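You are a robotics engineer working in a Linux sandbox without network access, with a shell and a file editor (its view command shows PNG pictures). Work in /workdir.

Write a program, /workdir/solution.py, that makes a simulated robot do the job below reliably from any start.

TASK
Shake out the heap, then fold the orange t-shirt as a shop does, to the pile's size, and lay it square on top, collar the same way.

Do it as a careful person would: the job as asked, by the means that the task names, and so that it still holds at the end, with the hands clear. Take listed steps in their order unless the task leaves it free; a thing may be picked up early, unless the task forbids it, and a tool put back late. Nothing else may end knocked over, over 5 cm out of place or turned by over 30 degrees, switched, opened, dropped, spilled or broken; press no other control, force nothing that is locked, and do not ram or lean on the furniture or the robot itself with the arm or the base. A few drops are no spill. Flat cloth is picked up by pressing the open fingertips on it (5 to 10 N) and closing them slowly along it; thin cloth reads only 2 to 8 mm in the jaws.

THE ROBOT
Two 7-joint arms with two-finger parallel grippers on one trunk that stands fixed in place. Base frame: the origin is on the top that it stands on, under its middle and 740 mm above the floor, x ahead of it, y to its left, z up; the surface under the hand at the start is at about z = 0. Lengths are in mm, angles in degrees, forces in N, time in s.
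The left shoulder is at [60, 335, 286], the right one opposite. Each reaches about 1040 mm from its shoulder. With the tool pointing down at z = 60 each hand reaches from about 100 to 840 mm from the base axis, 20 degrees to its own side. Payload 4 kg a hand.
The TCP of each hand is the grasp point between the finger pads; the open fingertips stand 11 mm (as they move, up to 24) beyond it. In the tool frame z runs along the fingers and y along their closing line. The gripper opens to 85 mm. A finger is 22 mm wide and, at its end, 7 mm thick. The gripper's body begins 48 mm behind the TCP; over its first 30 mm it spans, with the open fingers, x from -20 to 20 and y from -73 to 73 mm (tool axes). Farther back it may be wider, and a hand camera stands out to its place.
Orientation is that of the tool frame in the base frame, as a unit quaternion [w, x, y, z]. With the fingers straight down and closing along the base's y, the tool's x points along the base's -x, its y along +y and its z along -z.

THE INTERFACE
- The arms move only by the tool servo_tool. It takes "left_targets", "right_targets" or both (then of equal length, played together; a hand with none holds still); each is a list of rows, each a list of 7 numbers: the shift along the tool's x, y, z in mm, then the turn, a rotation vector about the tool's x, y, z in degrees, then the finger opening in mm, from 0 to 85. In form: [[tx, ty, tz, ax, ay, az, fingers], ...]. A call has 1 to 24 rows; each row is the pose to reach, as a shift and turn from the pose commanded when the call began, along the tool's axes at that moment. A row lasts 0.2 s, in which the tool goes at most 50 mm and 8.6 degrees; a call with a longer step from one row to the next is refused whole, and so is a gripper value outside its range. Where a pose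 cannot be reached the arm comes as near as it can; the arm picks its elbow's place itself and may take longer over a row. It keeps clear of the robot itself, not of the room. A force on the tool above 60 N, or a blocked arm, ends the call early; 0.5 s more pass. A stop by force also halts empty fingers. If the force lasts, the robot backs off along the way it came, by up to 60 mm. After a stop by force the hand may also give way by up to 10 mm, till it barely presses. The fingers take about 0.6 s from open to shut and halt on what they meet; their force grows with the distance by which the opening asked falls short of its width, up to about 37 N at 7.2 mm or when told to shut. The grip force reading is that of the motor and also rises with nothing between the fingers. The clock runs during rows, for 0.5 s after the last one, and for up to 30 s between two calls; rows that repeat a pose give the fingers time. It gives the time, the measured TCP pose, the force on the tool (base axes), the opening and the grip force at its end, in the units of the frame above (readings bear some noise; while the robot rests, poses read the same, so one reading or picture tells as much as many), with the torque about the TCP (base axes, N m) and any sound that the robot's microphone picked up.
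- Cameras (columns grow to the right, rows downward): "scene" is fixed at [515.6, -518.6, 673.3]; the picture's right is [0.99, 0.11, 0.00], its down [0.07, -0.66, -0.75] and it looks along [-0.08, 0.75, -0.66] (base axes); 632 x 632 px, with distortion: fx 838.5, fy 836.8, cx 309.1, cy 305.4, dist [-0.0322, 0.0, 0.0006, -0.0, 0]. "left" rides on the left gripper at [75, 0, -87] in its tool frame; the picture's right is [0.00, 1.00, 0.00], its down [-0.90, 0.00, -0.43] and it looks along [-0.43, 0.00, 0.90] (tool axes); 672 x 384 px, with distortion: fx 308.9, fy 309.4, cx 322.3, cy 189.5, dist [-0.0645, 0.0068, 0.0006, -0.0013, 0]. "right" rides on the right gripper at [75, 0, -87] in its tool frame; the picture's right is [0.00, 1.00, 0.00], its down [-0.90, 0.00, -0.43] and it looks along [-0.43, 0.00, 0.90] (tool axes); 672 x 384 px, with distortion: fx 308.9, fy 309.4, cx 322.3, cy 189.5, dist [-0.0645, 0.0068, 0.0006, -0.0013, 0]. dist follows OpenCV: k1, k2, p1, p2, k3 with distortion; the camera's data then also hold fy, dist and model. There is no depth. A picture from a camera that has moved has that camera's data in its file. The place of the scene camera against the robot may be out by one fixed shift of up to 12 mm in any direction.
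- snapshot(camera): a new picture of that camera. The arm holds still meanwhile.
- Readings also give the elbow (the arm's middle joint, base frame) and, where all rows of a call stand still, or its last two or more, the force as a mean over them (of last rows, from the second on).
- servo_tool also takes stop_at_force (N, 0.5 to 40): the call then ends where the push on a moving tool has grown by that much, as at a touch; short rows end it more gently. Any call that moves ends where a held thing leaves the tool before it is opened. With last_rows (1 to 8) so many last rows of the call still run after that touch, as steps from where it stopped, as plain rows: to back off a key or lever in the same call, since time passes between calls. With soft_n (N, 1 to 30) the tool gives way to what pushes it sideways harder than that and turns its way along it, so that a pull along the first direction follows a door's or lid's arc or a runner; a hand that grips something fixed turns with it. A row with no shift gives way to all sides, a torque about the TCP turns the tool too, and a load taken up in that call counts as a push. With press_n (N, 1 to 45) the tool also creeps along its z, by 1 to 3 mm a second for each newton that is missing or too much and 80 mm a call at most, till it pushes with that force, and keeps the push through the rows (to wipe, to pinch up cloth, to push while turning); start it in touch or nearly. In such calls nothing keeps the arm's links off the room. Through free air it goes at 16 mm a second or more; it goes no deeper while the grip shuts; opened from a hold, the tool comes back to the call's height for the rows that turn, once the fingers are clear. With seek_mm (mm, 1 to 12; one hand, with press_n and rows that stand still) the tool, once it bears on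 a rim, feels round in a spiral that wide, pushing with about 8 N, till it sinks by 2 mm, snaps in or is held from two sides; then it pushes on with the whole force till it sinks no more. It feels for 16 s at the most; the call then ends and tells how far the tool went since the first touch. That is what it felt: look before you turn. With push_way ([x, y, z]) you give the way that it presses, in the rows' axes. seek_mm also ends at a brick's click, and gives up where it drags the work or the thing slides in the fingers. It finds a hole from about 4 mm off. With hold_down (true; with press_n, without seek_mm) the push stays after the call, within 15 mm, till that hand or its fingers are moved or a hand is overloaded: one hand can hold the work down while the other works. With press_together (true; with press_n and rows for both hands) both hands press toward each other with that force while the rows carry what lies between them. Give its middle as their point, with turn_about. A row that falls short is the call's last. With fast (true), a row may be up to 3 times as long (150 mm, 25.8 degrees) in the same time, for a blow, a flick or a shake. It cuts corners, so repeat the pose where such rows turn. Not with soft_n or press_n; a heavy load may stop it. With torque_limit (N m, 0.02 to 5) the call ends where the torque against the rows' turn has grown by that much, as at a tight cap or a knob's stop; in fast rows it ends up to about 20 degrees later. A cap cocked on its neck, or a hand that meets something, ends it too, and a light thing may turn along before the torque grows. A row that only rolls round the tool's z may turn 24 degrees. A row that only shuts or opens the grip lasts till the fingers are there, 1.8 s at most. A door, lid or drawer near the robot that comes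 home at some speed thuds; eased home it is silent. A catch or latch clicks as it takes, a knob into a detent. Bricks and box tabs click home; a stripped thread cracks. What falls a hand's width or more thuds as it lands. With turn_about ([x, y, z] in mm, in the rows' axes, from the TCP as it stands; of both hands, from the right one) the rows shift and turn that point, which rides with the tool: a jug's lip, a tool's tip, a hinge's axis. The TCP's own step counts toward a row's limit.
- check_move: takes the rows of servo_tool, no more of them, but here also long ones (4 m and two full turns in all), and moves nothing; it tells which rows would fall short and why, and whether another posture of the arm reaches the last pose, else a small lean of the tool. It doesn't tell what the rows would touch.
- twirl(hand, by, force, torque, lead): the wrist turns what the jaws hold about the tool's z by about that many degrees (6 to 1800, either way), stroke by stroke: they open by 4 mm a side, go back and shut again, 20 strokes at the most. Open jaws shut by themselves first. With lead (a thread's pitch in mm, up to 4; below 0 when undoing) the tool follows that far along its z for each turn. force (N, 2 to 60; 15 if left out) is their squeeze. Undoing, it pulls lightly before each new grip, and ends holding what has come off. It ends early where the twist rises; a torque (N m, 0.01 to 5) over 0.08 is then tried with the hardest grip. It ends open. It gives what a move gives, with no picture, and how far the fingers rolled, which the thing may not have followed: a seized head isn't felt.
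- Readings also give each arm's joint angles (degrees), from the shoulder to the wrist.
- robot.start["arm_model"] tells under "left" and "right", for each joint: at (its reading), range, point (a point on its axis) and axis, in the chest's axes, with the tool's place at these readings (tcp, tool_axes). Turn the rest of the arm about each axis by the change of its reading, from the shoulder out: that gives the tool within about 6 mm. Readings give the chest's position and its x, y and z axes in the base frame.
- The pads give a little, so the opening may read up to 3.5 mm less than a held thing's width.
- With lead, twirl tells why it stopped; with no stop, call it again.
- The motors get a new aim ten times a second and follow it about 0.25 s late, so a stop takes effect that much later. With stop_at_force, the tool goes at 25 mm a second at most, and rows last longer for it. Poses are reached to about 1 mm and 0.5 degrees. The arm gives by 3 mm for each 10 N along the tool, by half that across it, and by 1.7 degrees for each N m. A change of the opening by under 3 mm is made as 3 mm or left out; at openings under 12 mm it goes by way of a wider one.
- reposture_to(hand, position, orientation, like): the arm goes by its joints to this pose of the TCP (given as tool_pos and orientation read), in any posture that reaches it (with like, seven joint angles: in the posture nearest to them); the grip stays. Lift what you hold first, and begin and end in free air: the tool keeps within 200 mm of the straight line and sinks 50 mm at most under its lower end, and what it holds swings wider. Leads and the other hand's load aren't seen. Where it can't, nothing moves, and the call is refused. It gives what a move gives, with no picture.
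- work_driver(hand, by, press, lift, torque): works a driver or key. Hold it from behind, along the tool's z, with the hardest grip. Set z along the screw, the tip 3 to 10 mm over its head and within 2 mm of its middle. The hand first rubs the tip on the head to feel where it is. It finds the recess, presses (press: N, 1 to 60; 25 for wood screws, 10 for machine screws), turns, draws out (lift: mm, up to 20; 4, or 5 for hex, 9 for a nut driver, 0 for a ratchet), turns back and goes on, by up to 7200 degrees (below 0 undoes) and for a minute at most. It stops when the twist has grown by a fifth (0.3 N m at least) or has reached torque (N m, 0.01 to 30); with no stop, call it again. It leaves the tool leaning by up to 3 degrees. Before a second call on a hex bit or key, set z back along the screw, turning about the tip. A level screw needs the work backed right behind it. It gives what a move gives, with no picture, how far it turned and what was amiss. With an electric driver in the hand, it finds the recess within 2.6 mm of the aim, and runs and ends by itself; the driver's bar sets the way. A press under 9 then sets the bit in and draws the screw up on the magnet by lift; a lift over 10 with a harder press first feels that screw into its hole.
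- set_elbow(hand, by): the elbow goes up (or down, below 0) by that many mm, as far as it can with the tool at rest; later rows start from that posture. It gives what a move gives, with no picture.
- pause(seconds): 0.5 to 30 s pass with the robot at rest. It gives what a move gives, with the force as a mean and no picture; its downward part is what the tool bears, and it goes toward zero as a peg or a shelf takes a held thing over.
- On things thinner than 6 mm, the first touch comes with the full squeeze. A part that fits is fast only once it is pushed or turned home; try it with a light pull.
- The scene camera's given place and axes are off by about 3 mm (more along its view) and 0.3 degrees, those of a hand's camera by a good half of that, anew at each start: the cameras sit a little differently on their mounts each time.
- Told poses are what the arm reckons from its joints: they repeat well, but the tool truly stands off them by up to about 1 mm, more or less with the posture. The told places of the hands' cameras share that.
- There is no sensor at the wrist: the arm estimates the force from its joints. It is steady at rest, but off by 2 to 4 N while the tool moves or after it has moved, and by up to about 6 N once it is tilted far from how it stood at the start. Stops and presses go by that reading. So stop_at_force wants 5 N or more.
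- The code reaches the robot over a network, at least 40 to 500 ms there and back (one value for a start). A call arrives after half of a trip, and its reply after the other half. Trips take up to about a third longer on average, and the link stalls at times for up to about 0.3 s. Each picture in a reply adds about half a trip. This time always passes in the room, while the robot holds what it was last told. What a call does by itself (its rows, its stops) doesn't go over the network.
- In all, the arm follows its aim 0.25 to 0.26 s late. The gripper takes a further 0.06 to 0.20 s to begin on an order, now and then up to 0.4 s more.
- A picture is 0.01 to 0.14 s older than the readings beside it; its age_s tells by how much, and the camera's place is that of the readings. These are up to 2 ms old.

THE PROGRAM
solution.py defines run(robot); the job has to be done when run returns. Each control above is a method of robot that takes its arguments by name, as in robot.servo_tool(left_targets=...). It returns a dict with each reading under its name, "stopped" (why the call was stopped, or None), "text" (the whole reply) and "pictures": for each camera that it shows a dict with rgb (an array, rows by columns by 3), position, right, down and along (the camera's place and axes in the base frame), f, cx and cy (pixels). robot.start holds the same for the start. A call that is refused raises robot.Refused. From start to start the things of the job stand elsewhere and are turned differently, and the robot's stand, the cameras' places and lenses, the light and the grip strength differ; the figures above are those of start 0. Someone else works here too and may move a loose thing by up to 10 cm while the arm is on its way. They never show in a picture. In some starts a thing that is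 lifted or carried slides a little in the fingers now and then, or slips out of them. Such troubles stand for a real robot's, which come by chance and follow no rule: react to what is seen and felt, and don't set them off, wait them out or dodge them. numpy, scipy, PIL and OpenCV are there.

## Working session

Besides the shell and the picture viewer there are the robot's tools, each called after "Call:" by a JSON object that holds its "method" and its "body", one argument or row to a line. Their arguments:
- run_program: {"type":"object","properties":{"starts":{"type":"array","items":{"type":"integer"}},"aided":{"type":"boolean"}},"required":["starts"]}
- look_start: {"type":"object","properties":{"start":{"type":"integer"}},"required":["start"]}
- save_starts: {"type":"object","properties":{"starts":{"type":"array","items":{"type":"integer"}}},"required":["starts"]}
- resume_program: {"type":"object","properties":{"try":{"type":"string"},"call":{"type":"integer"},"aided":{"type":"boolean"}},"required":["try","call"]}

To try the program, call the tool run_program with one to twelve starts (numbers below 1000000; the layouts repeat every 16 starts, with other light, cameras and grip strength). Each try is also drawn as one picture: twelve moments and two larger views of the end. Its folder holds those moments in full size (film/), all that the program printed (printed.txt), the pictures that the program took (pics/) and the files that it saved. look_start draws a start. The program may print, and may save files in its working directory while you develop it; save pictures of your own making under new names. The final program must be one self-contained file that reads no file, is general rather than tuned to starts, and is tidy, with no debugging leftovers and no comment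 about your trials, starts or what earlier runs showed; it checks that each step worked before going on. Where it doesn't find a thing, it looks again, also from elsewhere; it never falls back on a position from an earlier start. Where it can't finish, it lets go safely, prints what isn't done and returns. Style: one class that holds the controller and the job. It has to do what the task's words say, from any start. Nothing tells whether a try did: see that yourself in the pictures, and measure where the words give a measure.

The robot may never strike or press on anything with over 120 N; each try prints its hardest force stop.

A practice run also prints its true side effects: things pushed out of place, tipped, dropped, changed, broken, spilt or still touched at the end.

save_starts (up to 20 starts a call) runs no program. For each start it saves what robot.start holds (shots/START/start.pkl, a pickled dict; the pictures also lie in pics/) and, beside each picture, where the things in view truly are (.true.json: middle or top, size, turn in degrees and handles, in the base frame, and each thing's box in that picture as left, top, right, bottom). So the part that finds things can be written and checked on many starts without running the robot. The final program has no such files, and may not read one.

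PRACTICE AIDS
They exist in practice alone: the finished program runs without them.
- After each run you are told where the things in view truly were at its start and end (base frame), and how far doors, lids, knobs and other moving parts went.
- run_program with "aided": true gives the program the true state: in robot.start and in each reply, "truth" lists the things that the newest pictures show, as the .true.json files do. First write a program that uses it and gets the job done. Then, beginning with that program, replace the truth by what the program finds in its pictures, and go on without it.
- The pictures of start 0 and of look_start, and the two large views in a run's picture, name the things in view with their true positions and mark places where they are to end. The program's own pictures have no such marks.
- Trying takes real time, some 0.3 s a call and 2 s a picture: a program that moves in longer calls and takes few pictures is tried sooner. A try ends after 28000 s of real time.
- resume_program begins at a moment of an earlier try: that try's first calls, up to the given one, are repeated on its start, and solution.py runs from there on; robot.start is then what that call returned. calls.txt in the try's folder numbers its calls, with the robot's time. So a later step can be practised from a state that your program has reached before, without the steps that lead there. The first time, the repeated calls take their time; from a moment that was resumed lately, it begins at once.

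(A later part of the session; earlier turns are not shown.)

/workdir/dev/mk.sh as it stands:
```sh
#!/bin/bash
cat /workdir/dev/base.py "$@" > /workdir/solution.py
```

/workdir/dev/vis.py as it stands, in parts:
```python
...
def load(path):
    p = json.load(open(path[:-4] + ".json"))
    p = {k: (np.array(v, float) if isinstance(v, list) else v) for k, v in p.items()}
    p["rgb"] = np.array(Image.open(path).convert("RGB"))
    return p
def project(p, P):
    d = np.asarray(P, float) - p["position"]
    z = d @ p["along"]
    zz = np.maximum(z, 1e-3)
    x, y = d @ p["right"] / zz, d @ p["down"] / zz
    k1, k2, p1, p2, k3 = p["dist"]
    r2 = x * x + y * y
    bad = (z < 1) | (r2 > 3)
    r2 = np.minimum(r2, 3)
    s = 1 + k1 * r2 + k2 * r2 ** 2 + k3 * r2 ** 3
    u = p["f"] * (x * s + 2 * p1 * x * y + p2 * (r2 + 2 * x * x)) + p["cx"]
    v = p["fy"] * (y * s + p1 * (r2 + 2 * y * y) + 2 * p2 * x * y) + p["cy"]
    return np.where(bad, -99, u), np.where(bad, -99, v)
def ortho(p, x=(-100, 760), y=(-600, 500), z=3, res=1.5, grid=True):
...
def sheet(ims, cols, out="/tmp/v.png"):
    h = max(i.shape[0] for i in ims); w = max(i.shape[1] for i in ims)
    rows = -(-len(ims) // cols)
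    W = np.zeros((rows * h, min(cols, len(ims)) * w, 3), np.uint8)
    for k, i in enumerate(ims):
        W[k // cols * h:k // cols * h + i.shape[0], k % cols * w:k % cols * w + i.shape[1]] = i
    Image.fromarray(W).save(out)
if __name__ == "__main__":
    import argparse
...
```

View /tmp/v.png

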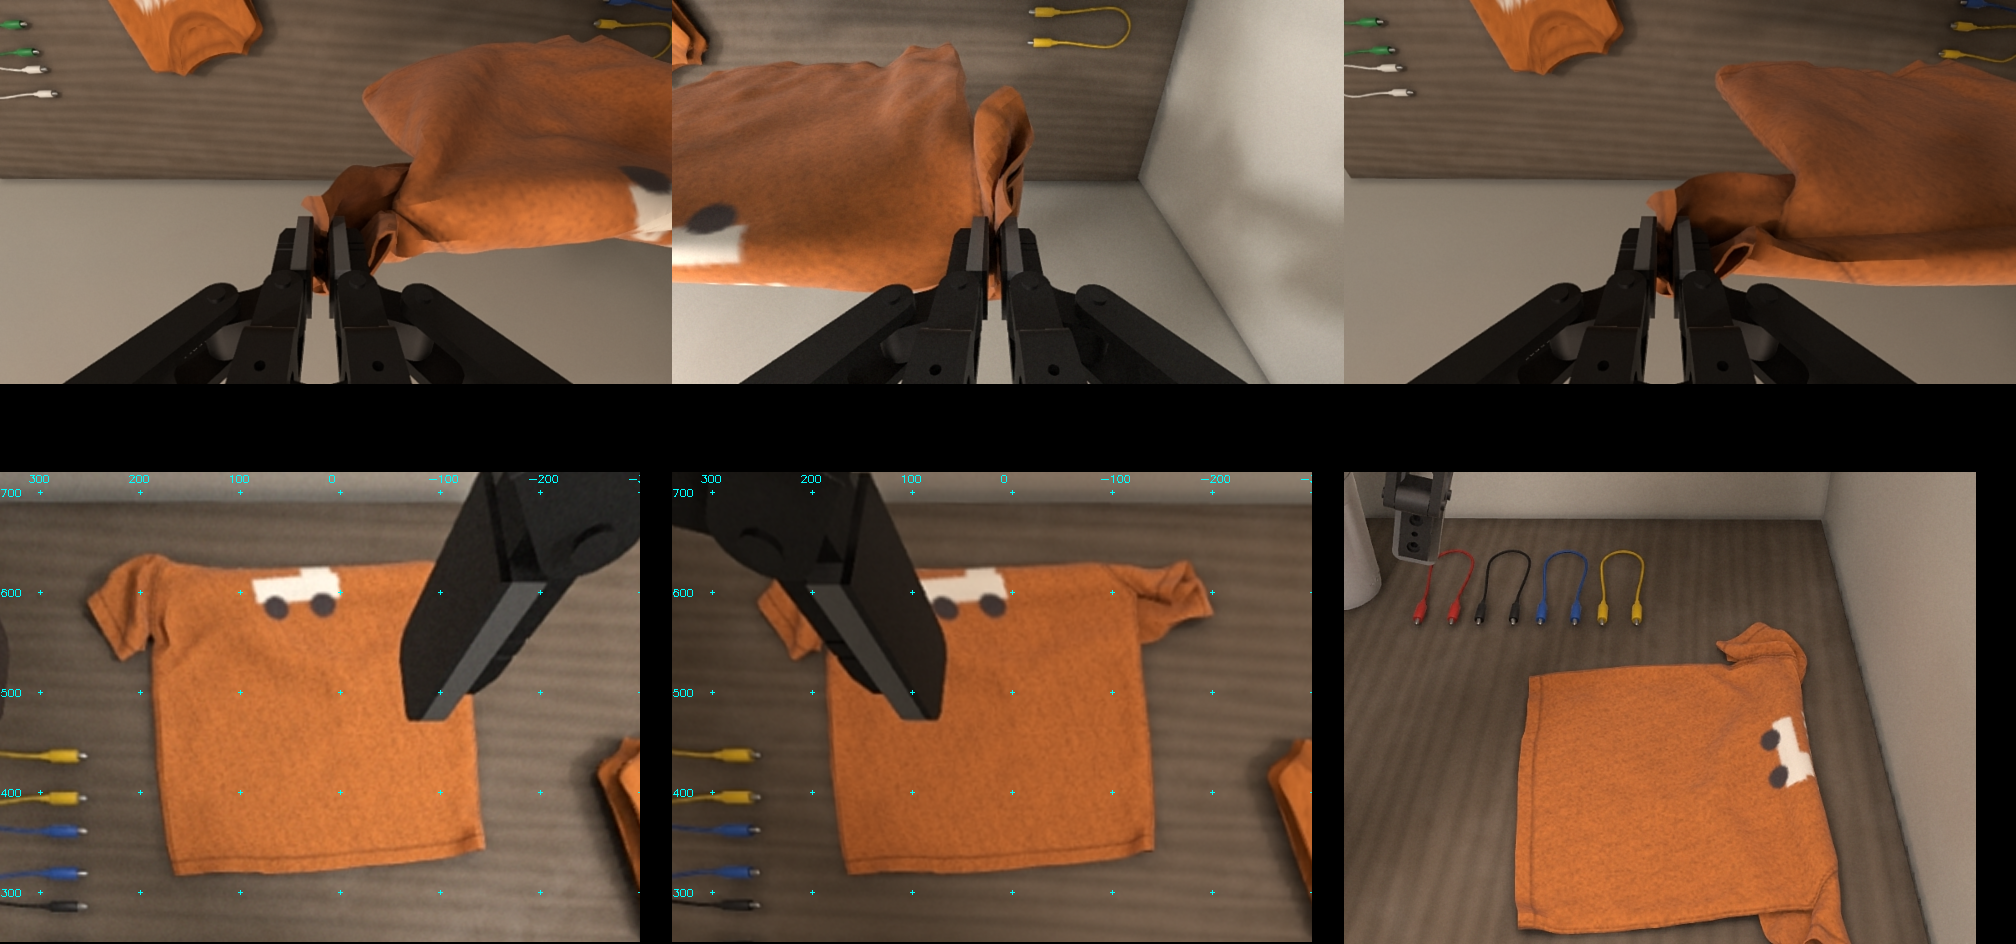

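```bash
cd /workdir && cat > dev/base.py <<'EOF'
import time, pickle, os
import numpy as np, cv2
from scipy.spatial.transform import Rotation as Rot

HANDS = ("left", "right")
SIDE = {"left": 1, "right": -1}
DOWN = Rot.from_quat([0, 1, 0, 0])
_log = open("log.txt", "w")
def say(*a): print(*a, file=_log, flush=True)
def startno(): return int(os.getcwd().split("start")[-1].split("_")[0])
def things(r, name): return [o for o in r["truth"] if o["name"] == name]
def tip(w): return np.sqrt(57.15 ** 2 - (w / 2 - 4.9) ** 2) - 32.04

# pose vector: fingertip x y z, yaw, lean toward +x, lean toward +y, opening
def P(x, y, z, yaw, lx=0, ly=0, w=0): return np.array([x, y, z, yaw, lx, ly, w], float)
def rot_of(p): return Rot.from_rotvec([p[5], -p[4], 0], degrees=True) * Rot.from_euler("z", p[3], degrees=True) * DOWN
def tcp_of(p): return p[:3] - rot_of(p).apply([0, 0, tip(p[6])])
def mod(p, **k):
    p = p.copy()
    for n, v in k.items():
        d = n.startswith("d")
        i = ["x", "y", "z", "yaw", "lx", "ly", "w"].index(n[1:] if d else n)
        p[i] = p[i] * d + v
    return p

class Base:
    def __init__(s, robot):
        s.r = robot; s.last = robot.start; s.p = {}; s.t0 = time.time(); s.truth = None
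        if "left_tool_pos" not in s.last: s.last = robot.pause(seconds=0.5)
        for h in HANDS:
            w = s.last[h + "_width"]
            s.sync(h, 0.0 if w < 15 else min(85.0, w))
    def sync(s, h, w):
        q = s.last[h + "_orientation"]
        r = Rot.from_quat([*q[1:], q[0]])
        z = r.apply([0, 0, 1.])
        lean = z[:2] / max(np.hypot(*z[:2]), 1e-9) * np.degrees(np.arccos(np.clip(-z[2], -1, 1)))
        yaw = (Rot.from_rotvec([lean[1], -lean[0], 0], degrees=True).inv() * r * DOWN.inv()).as_rotvec(degrees=True)[2]
        guess = SIDE[h] * (130 - s.last[h + "_joint angles"][6])
        yaw += 360 * round((guess - yaw) / 360)
        s.p[h] = np.array([*(s.last[h + "_tool_pos"] + z * tip(w)), yaw, *lean, w])
    def log(s, tag="", j=False):
        l = s.last
        say(f"[{time.time()-s.t0:.0f}s t={l['clock']}] {tag}", *[f"{h[0].upper()} {np.round(l[h+'_tool_pos']).astype(int).tolist()} F{l[h+'_ft_force']} w{l[h+'_width']} g{l[h+'_grasp_force']}" + (f" J{np.round(l[h+'_joint angles']).astype(int).tolist()}" if j else "") for h in HANDS], l["stopped"] or "", *[f"{k}: {v}" for k, v in l.items() if "reach" in k or "sound" in k])
    def play(s, paths, **kw):
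        n = max(len(p) for p in paths.values())
        for i in range(0, n, 24):
            args, ends = {}, {}
            for h, p in paths.items():
                p = list(p) + [p[-1]] * (n - len(p))
                inv = rot_of(s.p[h]).inv(); o = tcp_of(s.p[h])
                args[h + "_targets"] = [[*map(float, inv.apply(tcp_of(q) - o)), *map(float, (inv * rot_of(q)).as_rotvec(degrees=True)), float(np.clip(q[6], 0, 85))] for q in p[i:i + 24]]
                ends[h] = p[min(i + 24, n) - 1]
            s.last = s.r.servo_tool(**args, **kw)
            bad = s.last["stopped"] or any("out of reach" in k for k in s.last)
            for h, q in ends.items():
                s.p[h] = q.copy()
                if bad or "press_n" in kw: s.sync(h, q[6])
            if bad:
                s.log("STOP", True)
                return False
        return True
    def path(s, pts, step=45.0, turn=8.2, rows=1, start=None):
        cur = dict(start or s.p); hands = [h for h in HANDS if any(h in g for g in pts)]
        out = {h: [] for h in hands}
        for g in pts:
            n = g.get("rows", rows)
            for h in hands:
                a, b = cur[h], g.get(h, cur[h])
                n = max(n, int(np.ceil(np.linalg.norm(tcp_of(b) - tcp_of(a)) / g.get("step", step))), int(np.ceil(np.linalg.norm((b - a)[3:6]) / turn)))
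            for h in hands:
                a, b = cur[h], g.get(h, cur[h])
                out[h] += [a + (b - a) * t / n for t in range(1, n + 1)]
                cur[h] = b
        return out
    def via(s, *pts, step=45.0, turn=8.0, rows=1, **kw):
        if kw.get("fast"): turn = 20
        return s.play(s.path(pts, step, turn, rows), **kw)
    def rel(s, hands=HANDS, **k): return {h: mod(s.p[h], **k) for h in hands}
    def snap(s, *cams):
        for cam in cams:
            r = s.r.snapshot(camera=cam)
            t = [o for o in (r.get("truth") or []) if o.get("name") == "orange t-shirt"]
            if t: s.truth = t[0]
        if s.truth: say("  truth", {k: np.round(v).astype(int).tolist() if k != "lies_open" else v for k, v in s.truth.items() if k not in ("name", "box")})
        return r["pictures"][cam]
    def pinch(s, G, hover=80, force=7, steps=(0.66, 0.33), z0=2.5):
        s.via({h: mod(p, dz=hover) for h, p in G.items()}, *[{h: mod(p, dz=z0 + d) for h, p in G.items()} for d in (14, 6, 2, 0)]); s.log("down", True)
        paths = {}
        for h, p in G.items():
            dz = -np.clip((force - s.last[h + "_ft_force"][2]) * 0.3, -5, 3)
            q = mod(s.p[h], dz=dz)
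            paths[h] = [q] + [mod(q, w=max(12.5, p[6] * k)) for k in steps] + [mod(q, w=0)]
        s.play(paths); s.log("shut")
EOF
cat > dev/e4.py <<'EOF'
def run(robot):
    b = Base(robot)
    def both(x, yc, w, z, yaw, lx=0, ly=0, g=40): return {h: P(x, yc + SIDE[h] * w, z, SIDE[h] * yaw, lx, SIDE[h] * ly, g) for h in HANDS}
    for yaw in (90, 180, 270):
        b.via(both(380, 0, 200, 250, yaw), fast=True, step=80); b.log(f"yaw {yaw}", True)
        for yc in (-40, 100, 240):
            b.via(both(380, yc, 140, 200, yaw), both(300, yc, 140, 60, yaw))
            b.via(both(300, yc, 75, 60, yaw), both(60, yc, 75, 60, yaw), step=20); b.log(f"near yc {yc}", True)
            b.via(both(330, yc, 140, 150, yaw))
            b.via(both(330, yc, 140, 650, yaw)); b.log(f"high yc {yc}", True)
        b.via(both(380, 0, 200, 450, yaw)); b.snap("left", "right")
EOF
dev/mk.sh dev/e4.py
```

```text
(no output)
```

Call:
{"method": "run_program", "body": {
  "starts": [7],
  "aided": true
}}

```text
start 7: the program ran to its end; ended at 115 s after 48 calls; force stops 0; side effects: none; picture: runs/006_start7/film.png
truly, at the start (base frame, mm): orange t-shirt middle [602.0, 296.0, 32.0], its own corners (two of the hem, then the upper outer ends) [[526.0, 273.0, 1.0], [594.0, 297.0, 1.0], [673.0, 211.0, 1.0], [530.0, 358.0, 1.0]], the middle of its top edge [689.0, 293.0, 5.0], 21% lying open; blue plug middle [411.0, 526.0, 6.0], turned -179.0 degrees; yellow plug middle [444.0, 526.0, 6.0], turned -1.0 degrees; blue plug middle [369.0, 526.0, 6.0], turned -1.0 degrees; yellow plug middle [486.0, 526.0, 6.0], turned -179.0 degrees; black plug middle [336.0, 526.0, 6.0], turned -179.0 degrees; black plug middle [294.0, 526.0, 6.0], turned -1.0 degrees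; blue lead middle [390.0, 608.0, 3.0]; yellow lead middle [465.0, 608.0, 3.0]; folded orange t-shirt middle [319.0, -172.0, 31.0], turned -100.0 degrees; black lead middle [315.0, 608.0, 3.0]; folded orange t-shirt middle [329.0, -175.0, 10.0], turned -102.0 degrees
truly, at the end (base frame, mm): orange t-shirt middle [602.0, 296.0, 32.0], its own corners (two of the hem, then the upper outer ends) [[526.0, 273.0, 1.0], [594.0, 297.0, 1.0], [673.0, 211.0, 1.0], [530.0, 358.0, 1.0]], the middle of its top edge [689.0, 293.0, 5.0], 21% lying open; folded orange t-shirt middle [319.0, -172.0, 31.0], turned -100.0 degrees
```

```bash
cd /workdir; grep -v STOP runs/006*/log.txt | grep -v truth | sed -E 's/F\[[^]]*\] w[0-9.]* g[0-9.]*//g; s/hand out of reach, approached as far as the arm can//g' | cut -c1-330; python3 dev/vis.py 006 0 -c 2 -w 560
```

```text
[3s t=4.0] yaw 90 L [380, 199, 273]  J[-36, 33, -90, 103, 34, 79, 29] R [380, -200, 273]  J[37, 7, 18, 106, -3, 68, 71] 
[10s t=10.2] near yc -40 L [72, 65, 88]  J[46, 29, -57, 140, 59, 32, -61] R [65, -109, 88]  J[75, 15, -17, 148, 21, 15, -22] 
[16s t=15.9] high yc -40 L [330, 100, 531]  J[10, 15, -48, 52, 12, 118, 39] R [330, -180, 542]  J[23, 4, -6, 58, 1, 118, 61]  left : row 9 (row 9: joint 6 at its end (1 is at the shoulder); short by 17.0 mm and 0.0 degrees) right : row 9 (row 9: joint 6 at its end (1 is at the shoulder); short by 6.0 mm and 0.0 degrees)
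[24s t=21.9] near yc 100 L [220, 172, 87]  J[10, 18, -40, 148, 43, 16, 2] R [203, -3, 86]  J[54, 26, -13, 124, 5, 26, 18]  left : row 9 (row 9: joint 4 at its end (1 is at the shoulder); short by 4.0 mm and 0.0 degrees)
[28s t=26.1] high yc 100 L [337, 210, 500]  J[-23, 10, -64, 65, 12, 115, 53] R [317, 28, 492]  J[57, 24, 1, 42, 4, 117, 38]  right : row 8 (row 8: joint 6 at its end (1 is at the shoulder); short by 16.0 mm and 0.0 degrees)
[33s t=31.3] near yc 240 L [269, 307, 80]  J[-54, 36, -69, 146, 57, 31, 30] R [260, 135, 87]  J[64, 39, -2, 95, -2, 43, 24]  left : row 6 (row 6: joint 4 at its end (1 is at the shoulder); short by 9.0 mm and 0.0 degrees)
[38s t=34.6] high yc 240 L [331, 342, 473]  J[-79, 16, -109, 79, 22, 110, 63] R [326, 152, 426]  J[62, 41, 2, 25, 1, 116, 31]  right : row 7 (row 7: joint 6 at its end (1 is at the shoulder); short by 40.0 mm and 0.0 degrees)
[47s t=40.8] yaw 180 L [379, 201, 273]  J[11, 8, -12, 105, 2, 68, -24] R [379, -201, 275]  J[79, 13, 69, 106, -12, 70, -6] 
[56s t=47.7] near yc -40 L [59, 38, 81]  J[82, 23, -10, 132, 9, 26, -100] R [59, -120, 85]  J[76, 17, -16, 145, 13, 21, -104] 
[64s t=53.1] high yc -40 L [330, 98, 534]  J[42, 11, 1, 52, 0, 118, -40] R [330, -178, 539]  J[32, 4, 3, 59, 1, 118, -29]  left : row 9 (row 9: joint 6 at its end (1 is at the shoulder); short by 12.0 mm and 0.0 degrees) right : row 9 (row 9: joint 6 at its end (1 is at the shoulder); short by 11.0 mm and 0.0 degrees)
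[71s t=59.1] near yc 100 L [209, 174, 83]  J[26, 18, -24, 145, 21, 20, -69] R [202, 26, 83]  J[67, 29, -2, 116, 2, 34, -71]  left : row 9 (row 9: joint 4 at its end (1 is at the shoulder); short by 8.0 mm and 0.0 degrees)
[78s t=63.9] high yc 100 L [327, 242, 546]  J[-11, 1, -29, 61, 0, 117, -18] R [331, -40, 526]  J[45, 16, -2, 46, 1, 118, -48]  right : row 9 (row 9: joint 6 at its end (1 is at the shoulder); short by 22.0 mm and 0.0 degrees)
[85s t=68.9] near yc 240 L [269, 315, 86]  J[-18, 17, -26, 145, 20, 22, -26] R [260, 165, 83]  J[66, 44, -3, 86, 3, 51, -70]  left : row 6 (row 6: joint 4 at its end (1 is at the shoulder); short by 14.0 mm and 0.0 degrees)
[92s t=72.6] high yc 240 L [328, 379, 506]  J[-40, -3, -27, 72, -1, 110, 13] R [331, 98, 479]  J[56, 33, -3, 30, 2, 117, -58]  right : row 8 (row 8: joint 6 at its end (1 is at the shoulder); short by 28.0 mm and 0.0 degrees)
[100s t=77.3] yaw 270 L [379, 200, 273]  J[31, 7, 10, 105, -2, 68, -110] R [378, -200, 273]  J[75, 11, 63, 107, -10, 69, -99] 
[109s t=84.2] near yc -40 L [59, 33, 85]  J[105, 22, 19, 132, -16, 27, -163] R [59, -113, 84]  J[94, 16, 4, 145, -4, 19, -175] 
[117s t=89.2] high yc -40 L [331, 100, 535]  J[60, 10, 29, 53, -6, 118, -125] R [329, -179, 541]  J[32, 4, 4, 59, 0, 117, -119]  left : row 9 (row 9: joint 6 at its end (1 is at the shoulder); short by 14.0 mm and 0.0 degrees) right : row 9 (row 9: joint 6 at its end (1 is at the shoulder); short by 6.0 mm and 0.0 degrees)
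[127s t=97.1] near yc 100 L [201, 172, 83]  J[16, 20, -39, 145, 34, 23, -175] R [179, 24, 83]  J[72, 28, 2, 118, -2, 33, -159]  left : row 10 (row 10: joint 4, 7 at its end (1 is at the shoulder); short by 21.0 mm and 0.0 degrees)
[134s t=102.2] high yc 100 L [330, 239, 543]  J[-23, 3, -44, 60, 2, 118, -111] R [330, -38, 526]  J[47, 16, 0, 46, 0, 117, -137]  left : row 9 (row 9: joint 6 at its end (1 is at the shoulder); short by 6.0 mm and 0.0 degrees) right : row 9 (row 9: joint 6 at its end (1 is at the shoulder); short by 22.0 mm and 0.0 degrees)
[142s t=107.9] near yc 240 L [271, 313, 82]  J[-40, 27, -58, 145, 52, 30, -152] R [260, 164, 83]  J[68, 44, -1, 86, 1, 51, -158]  left : row 6 (row 6: joint 4 at its end (1 is at the shoulder); short by 9.0 mm and 0.0 degrees)
[149s t=112.2] high yc 240 L [330, 381, 507]  J[-87, 18, -108, 71, 19, 114, -104] R [330, 99, 485]  J[62, 32, 13, 30, -8, 117, -145]  right : row 8 (row 8: joint 6 at its end (1 is at the shoulder); short by 22.0 mm and 2.0 degrees)
```

View /tmp/v.png

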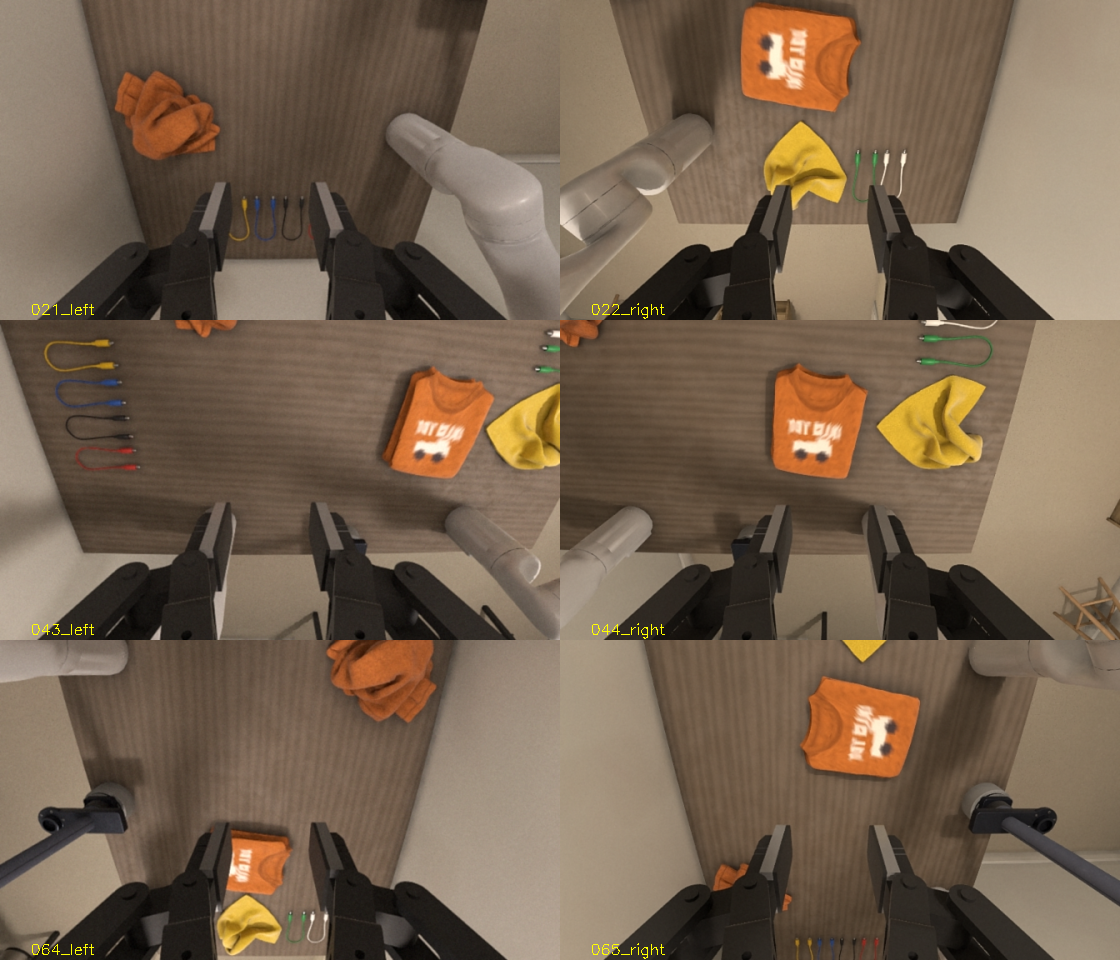

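```bash
cd /workdir && cat > dev/e5.py <<'EOF'
def run(robot):
    b = Base(robot); k = [0, 1, 3, 4, 5, 14, 15, 2].index(startno())
    t = things(robot.start, "orange t-shirt")[0]
    yel = max(o["centre"] for o in things(robot.start, "yellow plug"))
    wall, yc = yel[0] + 255, yel[1] - 268
    def both(x, w, z, yaw, lx=0, ly=0, g=0, dy=0): return {h: P(x, yc + dy + SIDE[h] * w, z, SIDE[h] * yaw, lx, SIDE[h] * ly, g) for h in HANDS}
    R, L = np.array(t["own_corners"][2][:2]), np.array(t["own_corners"][3][:2])
    u = (L - R) / np.linalg.norm(L - R); v = np.array([u[1], -u[0]])
    a = np.degrees(np.arctan2(v[1], v[0])) - 22.7
    rot = lambda d: Rot.from_euler("z", a, degrees=True).apply([*d, 0])[:2]
    L = L + rot([15, 0]); R = R + rot([7, 10])
    b.pinch({"left": P(*L, 0, -10 + a, w=40), "right": P(*R, 0, min(15, 35 + a), lx=8, w=40)}, hover=130)
    x = wall - 300
    b.via(b.rel(dz=20), b.rel(dz=150), both(x, 175, 400, 0, dy=-20)); b.log("up")
    b.via(*[both(x, 180, z, 0, dy=-20) for z in (460, 380, 460, 380, 380)], fast=True, step=140); b.log("shaken")
    b.via(both(wall - 430, 185, 330, 0, dy=-20), both(wall - 420, 185, 290, 0, dy=-20), both(wall - 150, 185, 50, 0, dy=-20), both(wall - 120, 185, 25, 0, dy=-20)); b.log("laid")
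    b.via(b.rel(w=45), b.rel(w=45, dz=15), b.rel(w=70, dz=60))
    b.via(b.rel(dz=100), both(380, 150, 450, 90, ly=-10, g=85), fast=True, step=90); b.log("look", True)
    b.snap("left", "right")
    L, R = np.array(b.truth["own_corners"][0][:2]), np.array(b.truth["own_corners"][1][:2])
    u = (L - R) / np.linalg.norm(L - R); v = np.array([u[1], -u[0]]); a = np.degrees(np.arctan2(v[1], v[0]))
    w, ins, dep = [(40, 16, 14), (30, 16, 10), (30, 16, 4), (40, 40, 14)][k % 4]
    b.pinch({"left": P(*(L - u * ins + v * dep), 0, 90 + a, w=w), "right": P(*(R + u * ins + v * dep), 0, -90 + a, w=w)}, steps=(0.66, 0.33) if k < 4 else (0.5,), z0=1)
    b.snap("left", "right")
    hw = 154 - ins - 4
    b.via(b.rel(dz=20), both(x + 30, hw, 250, 90), both(x - 40, hw, 480, 90)); b.log("up")
    b.via(*[both(x - 40, hw, z, 90) for z in (440, 500, 440, 500, 500)], fast=True, step=140); b.log("shaken")
    b.snap("scene")
    drag = 0 if k < 4 else 40
    b.via(both(wall - 480 - drag, hw, 470, 90), both(wall - 480 - drag, hw, 425, 90), both(wall - 460 - drag, hw, 385, 90), both(wall - 100, hw, 50, 90), both(wall - 80, hw, 15, 90), step=35); b.log("laid")
    b.via(b.rel(w=35), b.rel(w=35, dz=15), b.rel(w=35, dz=60, dx=-10))
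    b.via(b.rel(dz=100, dx=-30), both(400, 150, 450, 90, ly=-10, g=85), fast=True, step=90); b.log("look", True)
    b.snap("left", "right", "scene")
EOF
dev/mk.sh dev/e5.py
```

```text
(no output)
```

Call:
{"method": "run_program", "body": {
  "starts": [0,1,3,4,5,14,15,2],
  "aided": true
}}

```text
start 0: the program ran to its end; ended at 63 s after 23 calls; force stops 0; side effects: none; picture: runs/007_start0/film.png
truly, at the start (base frame, mm): orange t-shirt middle [576.0, -36.0, 32.0], its own corners (two of the hem, then the upper outer ends) [[497.0, -29.0, 1.0], [570.0, -32.0, 1.0], [611.0, -141.0, 1.0], [532.0, 48.0, 1.0]], the middle of its top edge [656.0, -70.0, 5.0], 21% lying open; yellow plug middle [436.0, 276.0, 6.0], turned -179.0 degrees; yellow plug middle [394.0, 276.0, 6.0], turned -1.0 degrees; blue plug middle [361.0, 276.0, 6.0], turned -179.0 degrees; folded orange t-shirt middle [269.0, -360.0, 31.0], turned -57.0 degrees; blue plug middle [319.0, 276.0, 6.0], turned -1.0 degrees; folded orange t-shirt middle [274.0, -355.0, 10.0], turned -60.0 degrees; black plug middle [286.0, 276.0, 6.0], turned -179.0 degrees; yellow lead middle [415.0, 358.0, 3.0]; blue lead middle [340.0, 358.0, 3.0]; red plug middle [211.0, 276.0, 6.0], turned -179.0 degrees; black lead middle [265.0, 358.0, 3.0]; red plug middle [169.0, 276.0, 6.0], turned -1.0 degrees
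truly, at the end (base frame, mm): orange t-shirt middle [422.0, 6.0, 4.0], its own corners (two of the hem, then the upper outer ends) [[631.0, 152.0, 22.0], [640.0, -134.0, 18.0], [317.0, -217.0, 14.0], [317.0, 222.0, 14.0]], the middle of its top edge [223.0, 3.0, 2.0], 94% lying open

start 1: the program ran to its end; ended at 60 s after 23 calls; force stops 0; side effects: none; picture: runs/007_start1/film.png
truly, at the start (base frame, mm): orange t-shirt middle [531.0, -15.0, 32.0], its own corners (two of the hem, then the upper outer ends) [[452.0, -10.0, 1.0], [525.0, -11.0, 1.0], [568.0, -120.0, 1.0], [486.0, 68.0, 1.0]], the middle of its top edge [612.0, -48.0, 5.0], 21% lying open; yellow plug middle [436.0, 276.0, 6.0], turned -179.0 degrees; yellow plug middle [394.0, 276.0, 6.0], turned -1.0 degrees; blue plug middle [361.0, 276.0, 6.0], turned -179.0 degrees; blue plug middle [319.0, 276.0, 6.0], turned -1.0 degrees; black plug middle [286.0, 276.0, 6.0], turned -179.0 degrees; yellow lead middle [415.0, 358.0, 3.0]; blue lead middle [340.0, 358.0, 3.0]; black plug middle [244.0, 276.0, 6.0], turned -1.0 degrees; red plug middle [211.0, 276.0, 6.0], turned -179.0 degrees; black lead middle [265.0, 358.0, 3.0]; red plug middle [169.0, 276.0, 6.0], turned -1.0 degrees; folded orange t-shirt middle [360.0, -370.0, 31.0], turned -71.0 degrees; folded orange t-shirt middle [369.0, -360.0, 10.0], turned -73.0 degrees; red lead middle [190.0, 358.0, 3.0]
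truly, at the end (base frame, mm): orange t-shirt middle [412.0, 7.0, 5.0], its own corners (two of the hem, then the upper outer ends) [[629.0, 160.0, 12.0], [631.0, -135.0, 12.0], [305.0, -207.0, 6.0], [315.0, 215.0, 6.0]], the middle of its top edge [212.0, 4.0, 2.0], 93% lying open

start 3: the program ran to its end; ended at 57 s after 23 calls; force stops 0; side effects: none; picture: runs/007_start3/film.png
truly, at the start (base frame, mm): orange t-shirt middle [562.0, -39.0, 32.0], its own corners (two of the hem, then the upper outer ends) [[483.0, -28.0, 1.0], [556.0, -35.0, 1.0], [590.0, -146.0, 1.0], [523.0, 47.0, 1.0]], the middle of its top edge [640.0, -78.0, 5.0], 21% lying open; yellow plug middle [394.0, 276.0, 6.0], turned -1.0 degrees; yellow plug middle [436.0, 276.0, 6.0], turned -179.0 degrees; blue plug middle [361.0, 276.0, 6.0], turned -179.0 degrees; blue plug middle [319.0, 276.0, 6.0], turned -1.0 degrees; black plug middle [286.0, 276.0, 6.0], turned -179.0 degrees; yellow lead middle [415.0, 358.0, 3.0]; blue lead middle [340.0, 358.0, 3.0]; black plug middle [244.0, 276.0, 6.0], turned -1.0 degrees; black lead middle [265.0, 358.0, 3.0]; red plug middle [211.0, 276.0, 6.0], turned -179.0 degrees; red plug middle [169.0, 276.0, 6.0], turned -1.0 degrees; red lead middle [190.0, 358.0, 3.0]; folded orange t-shirt middle [427.0, -438.0, 31.0], turned -86.0 degrees; folded orange t-shirt middle [439.0, -431.0, 10.0], turned -88.0 degrees
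truly, at the end (base frame, mm): orange t-shirt middle [398.0, 2.0, 6.0], its own corners (two of the hem, then the upper outer ends) [[613.0, 158.0, 14.0], [625.0, -144.0, 9.0], [286.0, -210.0, 9.0], [288.0, 182.0, 4.0]], the middle of its top edge [196.0, -2.0, 3.0], 90% lying open

start 4: the program ran to its end; ended at 54 s after 23 calls; force stops 0; side effects: none; picture: runs/007_start4/film.png
truly, at the start (base frame, mm): orange t-shirt middle [557.0, -21.0, 32.0], its own corners (two of the hem, then the upper outer ends) [[478.0, -21.0, 1.0], [551.0, -17.0, 1.0], [602.0, -122.0, 1.0], [506.0, 59.0, 1.0]], the middle of its top edge [640.0, -48.0, 5.0], 21% lying open; yellow plug middle [436.0, 276.0, 6.0], turned -179.0 degrees; yellow plug middle [394.0, 276.0, 6.0], turned -1.0 degrees; blue plug middle [361.0, 276.0, 6.0], turned -179.0 degrees; blue plug middle [319.0, 276.0, 6.0], turned -1.0 degrees; black plug middle [286.0, 276.0, 6.0], turned -179.0 degrees; yellow lead middle [415.0, 358.0, 3.0]; blue lead middle [340.0, 358.0, 3.0]; black plug middle [244.0, 276.0, 6.0], turned -1.0 degrees; red plug middle [211.0, 276.0, 6.0], turned -179.0 degrees; black lead middle [265.0, 358.0, 3.0]; red plug middle [169.0, 276.0, 6.0], turned -1.0 degrees; red lead middle [190.0, 358.0, 3.0]; folded orange t-shirt middle [298.0, -408.0, 31.0], turned -95.0 degrees
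truly, at the end (base frame, mm): orange t-shirt middle [417.0, 8.0, 5.0], its own corners (two of the hem, then the upper outer ends) [[626.0, 136.0, 20.0], [641.0, -141.0, 15.0], [299.0, -198.0, 12.0], [295.0, 217.0, 10.0]], the middle of its top edge [216.0, 3.0, 3.0], 91% lying open

start 5: the program ran to its end; ended at 60 s after 23 calls; force stops 0; side effects: none; picture: runs/007_start5/film.png
truly, at the start (base frame, mm): orange t-shirt middle [561.0, 62.0, 32.0], its own corners (two of the hem, then the upper outer ends) [[481.0, 55.0, 1.0], [554.0, 66.0, 1.0], [614.0, -35.0, 1.0], [503.0, 137.0, 1.0]], the middle of its top edge [645.0, 43.0, 5.0], 21% lying open; blue plug middle [319.0, 276.0, 6.0], turned -1.0 degrees; blue plug middle [361.0, 276.0, 6.0], turned -179.0 degrees; black plug middle [286.0, 276.0, 6.0], turned -179.0 degrees; yellow plug middle [394.0, 276.0, 6.0], turned -1.0 degrees; black plug middle [244.0, 276.0, 6.0], turned -1.0 degrees; yellow plug middle [436.0, 276.0, 6.0], turned -179.0 degrees; folded orange t-shirt middle [435.0, -417.0, 31.0], turned -105.0 degrees; red plug middle [211.0, 276.0, 6.0], turned -179.0 degrees; folded orange t-shirt middle [444.0, -417.0, 10.0], turned -107.0 degrees; blue lead middle [340.0, 358.0, 3.0]; red plug middle [169.0, 276.0, 6.0], turned -1.0 degrees; black lead middle [265.0, 358.0, 3.0]; yellow lead middle [415.0, 358.0, 3.0]; red lead middle [190.0, 358.0, 3.0]
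truly, at the end (base frame, mm): orange t-shirt middle [425.0, 14.0, 5.0], its own corners (two of the hem, then the upper outer ends) [[631.0, 150.0, 26.0], [633.0, -134.0, 17.0], [315.0, -205.0, 19.0], [304.0, 192.0, 28.0]], the middle of its top edge [227.0, 21.0, 3.0], 92% lying open

start 14: the program ran to its end; ended at 54 s after 23 calls; force stops 0; side effects: none; picture: runs/007_start14/film.png
truly, at the start (base frame, mm): orange t-shirt middle [513.0, -9.0, 32.0], its own corners (two of the hem, then the upper outer ends) [[434.0, -1.0, 1.0], [507.0, -5.0, 1.0], [546.0, -115.0, 1.0], [471.0, 76.0, 1.0]], the middle of its top edge [593.0, -45.0, 5.0], 21% lying open; yellow plug middle [436.0, 276.0, 6.0], turned -179.0 degrees; yellow plug middle [394.0, 276.0, 6.0], turned -1.0 degrees; blue plug middle [361.0, 276.0, 6.0], turned -179.0 degrees; blue plug middle [319.0, 276.0, 6.0], turned -1.0 degrees; black plug middle [286.0, 276.0, 6.0], turned -179.0 degrees; folded orange t-shirt middle [368.0, -376.0, 31.0], turned -105.0 degrees; yellow lead middle [415.0, 358.0, 3.0]; black plug middle [244.0, 276.0, 6.0], turned -1.0 degrees; folded orange t-shirt middle [378.0, -375.0, 10.0], turned -107.0 degrees; blue lead middle [340.0, 358.0, 3.0]; red plug middle [211.0, 276.0, 6.0], turned -179.0 degrees; black lead middle [265.0, 358.0, 3.0]; red plug middle [169.0, 276.0, 6.0], turned -1.0 degrees
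truly, at the end (base frame, mm): orange t-shirt middle [412.0, 0.0, 6.0], its own corners (two of the hem, then the upper outer ends) [[611.0, 157.0, 15.0], [608.0, -140.0, 29.0], [300.0, -159.0, 17.0], [285.0, 202.0, 5.0]], the middle of its top edge [212.0, -11.0, 6.0], 87% lying open

start 15: the program ran to its end; ended at 47 s after 23 calls; force stops 0; side effects: none; picture: runs/007_start15/film.png
truly, at the start (base frame, mm): orange t-shirt middle [545.0, 68.0, 32.0], its own corners (two of the hem, then the upper outer ends) [[473.0, 34.0, 1.0], [538.0, 68.0, 1.0], [628.0, -6.0, 1.0], [466.0, 119.0, 1.0]], the middle of its top edge [632.0, 78.0, 5.0], 21% lying open; yellow plug middle [436.0, 276.0, 6.0], turned -179.0 degrees; yellow plug middle [394.0, 276.0, 6.0], turned -1.0 degrees; blue plug middle [361.0, 276.0, 6.0], turned -179.0 degrees; blue plug middle [319.0, 276.0, 6.0], turned -1.0 degrees; black plug middle [286.0, 276.0, 6.0], turned -179.0 degrees; yellow lead middle [415.0, 358.0, 3.0]; blue lead middle [340.0, 358.0, 3.0]; black plug middle [244.0, 276.0, 6.0], turned -1.0 degrees; folded orange t-shirt middle [384.0, -376.0, 31.0], turned -118.0 degrees; folded orange t-shirt middle [393.0, -373.0, 10.0], turned -121.0 degrees; red plug middle [211.0, 276.0, 6.0], turned -179.0 degrees; black lead middle [265.0, 358.0, 3.0]; red plug middle [169.0, 276.0, 6.0], turned -1.0 degrees; red lead middle [190.0, 358.0, 3.0]
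truly, at the end (base frame, mm): orange t-shirt middle [403.0, 18.0, 4.0], its own corners (two of the hem, then the upper outer ends) [[623.0, 149.0, 21.0], [620.0, -148.0, 9.0], [280.0, -206.0, 8.0], [313.0, 240.0, 15.0]], the middle of its top edge [203.0, 27.0, 2.0], 95% lying open

start 2: the program ran to its end; ended at 49 s after 23 calls; force stops 0; side effects: none; picture: runs/007_start2/film.png
truly, at the start (base frame, mm): orange t-shirt middle [597.0, 95.0, 32.0], its own corners (two of the hem, then the upper outer ends) [[520.0, 117.0, 1.0], [592.0, 100.0, 1.0], [611.0, -15.0, 1.0], [570.0, 186.0, 1.0]], the middle of its top edge [669.0, 46.0, 5.0], 21% lying open; yellow plug middle [444.0, 326.0, 6.0], turned -1.0 degrees; yellow plug middle [486.0, 326.0, 6.0], turned -179.0 degrees; blue plug middle [411.0, 326.0, 6.0], turned -179.0 degrees; blue plug middle [369.0, 326.0, 6.0], turned -1.0 degrees; yellow lead middle [465.0, 408.0, 3.0]; black plug middle [336.0, 326.0, 6.0], turned -179.0 degrees; blue lead middle [390.0, 408.0, 3.0]; black plug middle [294.0, 326.0, 6.0], turned -1.0 degrees; folded orange t-shirt middle [346.0, -325.0, 31.0], turned -81.0 degrees; black lead middle [315.0, 408.0, 3.0]; red plug middle [261.0, 326.0, 6.0], turned -179.0 degrees; folded orange t-shirt middle [357.0, -314.0, 10.0], turned -84.0 degrees; red plug middle [219.0, 326.0, 6.0], turned -1.0 degrees; red lead middle [240.0, 408.0, 3.0]
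truly, at the end (base frame, mm): orange t-shirt middle [481.0, 35.0, 5.0], its own corners (two of the hem, then the upper outer ends) [[654.0, 204.0, 23.0], [629.0, -70.0, 21.0], [387.0, -203.0, 15.0], [365.0, 225.0, 12.0]], the middle of its top edge [280.0, 24.0, 3.0], 86% lying open
```

```bash
cd /workdir; cut -c1-250 runs/007_start1/log.txt; grep -H STOP runs/007*/log.txt | cut -c1-400; tail -qn2 runs/007*/log.txt | grep look | cut -c1-20
```

```text
[19s t=3.4] down L [501, 68, 27] F[-0.1, -0.2, 4.3] w40.2 g0.1 J[14, 50, -27, 92, 30, 45, 135] R [572, -109, 27] F[-0.4, 0.6, 4.2] w40.2 g0.5 J[6, 53, -32, 90, 44, 42, 136] 
[163s t=10.8] shut L [502, 68, 29] F[0.9, -1.9, 3.7] w6.2 g10.1 R [572, -109, 28] F[-1.1, 1.2, 2.8] w3.9 g10.9 
[220s t=14.3] up L [391, 164, 425] F[0.1, -1.2, 0.1] w6.2 g9.6 R [390, -187, 425] F[-0.8, -0.8, 0.0] w3.9 g10.3 
[250s t=16.6] shaken L [391, 168, 406] F[1.5, -2.1, -0.5] w6.2 g9.6 R [391, -192, 406] F[0.5, 1.2, 0.5] w3.9 g10.6 
[294s t=20.6] laid L [571, 172, 50] F[0.3, -2.1, 0.0] w6.2 g9.4 R [571, -196, 50] F[0.7, -0.3, -0.1] w3.9 g10.6 
[315s t=25.3] look L [379, 160, 461] F[2.0, -0.4, 0.9] w85.0 g0.0 J[44, 4, 26, 76, -11, 98, 71] R [379, -144, 461] F[0.1, -1.0, -2.3] w85.0 g0.1 J[32, 5, 11, 74, -10, 97, 68] 
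  truth {'centre': [500, 9, 8], 'corners': [[295, 145, 2], [317, -164, 7], [605, -200, 8], [573, 229, 7]], 'top_z': 43, 'own_corners': [[295, 145, 2], [317, -164, 7], [566, -203, 11], [577, 214, 10]], 'lies_open': 0.71, 'neck': [503, 24, 4]}
[327s t=30.3] down L [306, 130, 26] F[0.0, -0.2, 2.6] w30.4 g0.2 J[46, 33, 10, 131, -18, 17, 66] R [326, -148, 26] F[-0.4, -0.2, 1.5] w30.0 g0.4 J[37, 34, 3, 130, -6, 17, 66] 
[404s t=37.8] shut L [308, 129, 26] F[0.9, -0.1, 5.3] w3.5 g9.5 R [327, -147, 26] F[1.5, -0.3, 3.8] w2.3 g27.5 
  truth {'centre': [494, 8, 8], 'corners': [[328, -165, 1], [599, -204, 4], [614, 187, 11], [309, 150, 1]], 'top_z': 42, 'own_corners': [[305, 144, 3], [327, -161, 10], [565, -204, 10], [577, 214, 9]], 'lies_open': 0.7, 'neck': [499, 24, 3]}
[472s t=42.8] up L [350, 142, 505] F[-0.3, 0.2, -0.1] w3.5 g9.4 R [351, -126, 505] F[0.8, -1.4, -0.8] w2.3 g27.7 
[494s t=44.9] shaken L [351, 142, 525] F[1.1, -0.7, -0.1] w3.5 g8.2 R [350, -126, 525] F[-1.3, 0.3, -2.9] w2.3 g27.8 
  truth {'centre': [353, 9, 287], 'corners': [[321, 207, 177], [334, -185, 172], [399, -144, 142], [387, 171, 149]], 'top_z': 520, 'own_corners': [[351, 157, 502], [349, -140, 509], [336, -172, 168], [329, 196, 171]], 'lies_open': 0.15, 'neck': [338,
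[568s t=52.7] laid L [612, 142, 40] F[0.5, -0.2, 0.2] w3.1 g8.8 R [612, -126, 40] F[0.7, 0.9, 0.5] w2.3 g28.1 
[582s t=57.4] look L [401, 160, 460] F[0.6, 0.4, 0.6] w85.0 g0.1 J[36, 7, 20, 72, -12, 98, 73] R [401, -144, 461] F[-0.3, -0.7, -0.6] w85.0 g0.1 J[28, 8, 8, 71, -10, 98, 68] 
  truth {'centre': [412, 7, 5], 'corners': [[316, 231, 9], [301, -219, 5], [639, -138, 6], [629, 160, 12]], 'top_z': 29, 'own_corners': [[629, 160, 12], [631, -135, 12], [305, -207, 6], [315, 215, 6]], 'lies_open': 0.93, 'neck': [212, 4, 2]}
runs/007_start2/log.txt:[425s t=37.6] STOP L [402, 168, 526] F[0.5, -0.1, -0.7] w3.6 g30.3 J[15, 14, -16, 50, 4, 117, 61] R [401, -52, 509] F[-2.2, -0.2, -0.4] w4.0 g30.3 J[49, 22, 22, 41, -9, 117, 57]  right hand out of reach, approached as far as the arm can: row 2 (row 2: joint 6 at its end (1 is at the shoulder); short by 16.0 mm and 0.0 degrees)
[618s t=60.8] look L
[582s t=57.4] look L
[631s t=53.5] look L
[479s t=46.0] look L
[549s t=48.4] look L
[591s t=55.6] look L
[559s t=53.0] look L
[582s t=58.1] look L
```

```bash
cd /workdir/dev && cat >> vis.py <<'EOF'
EOF
cat > mos.py <<'EOF'
"""mos.py RUN k : mosaics of the k-th (from the end if negative) left/right pair of each start of a run"""
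from vis import *
def pairs(d):
    fs = [f for f in sorted(glob.glob(d + "/pics/*.png")) if "/000_" not in f and "scene" not in f]
    return [(a, b) for a, b in zip(fs, fs[1:]) if "left" in a and "right" in b]
def mosaic(a, b, x=(130, 700), hw=280, res=1.2, z=4):
    a, b = load(a), load(b)
    yc = int(a["position"][1] + b["position"][1]) // 2
    A, B = (ortho(p, x, (yc - hw, yc + hw), z, res) for p in (a, b))
    n = A.shape[1] // 2
    return np.hstack([A[:, :n], B[:, n:]])
if __name__ == "__main__":
    ims = []
    for d in sorted(glob.glob(f"/workdir/runs/{sys.argv[1]}*")):
        for k in sys.argv[2].split(","):
            im = mosaic(*pairs(d)[int(k)])
            cv2.putText(im, d.split("_")[-1], (40, im.shape[0] - 6), 0, 0.5, (255, 255, 0)); ims.append(im)
    sheet(ims, int(sys.argv[3]) if len(sys.argv) > 3 else 4)
EOF
python3 mos.py 007 -1
```

```text
(no output)
```

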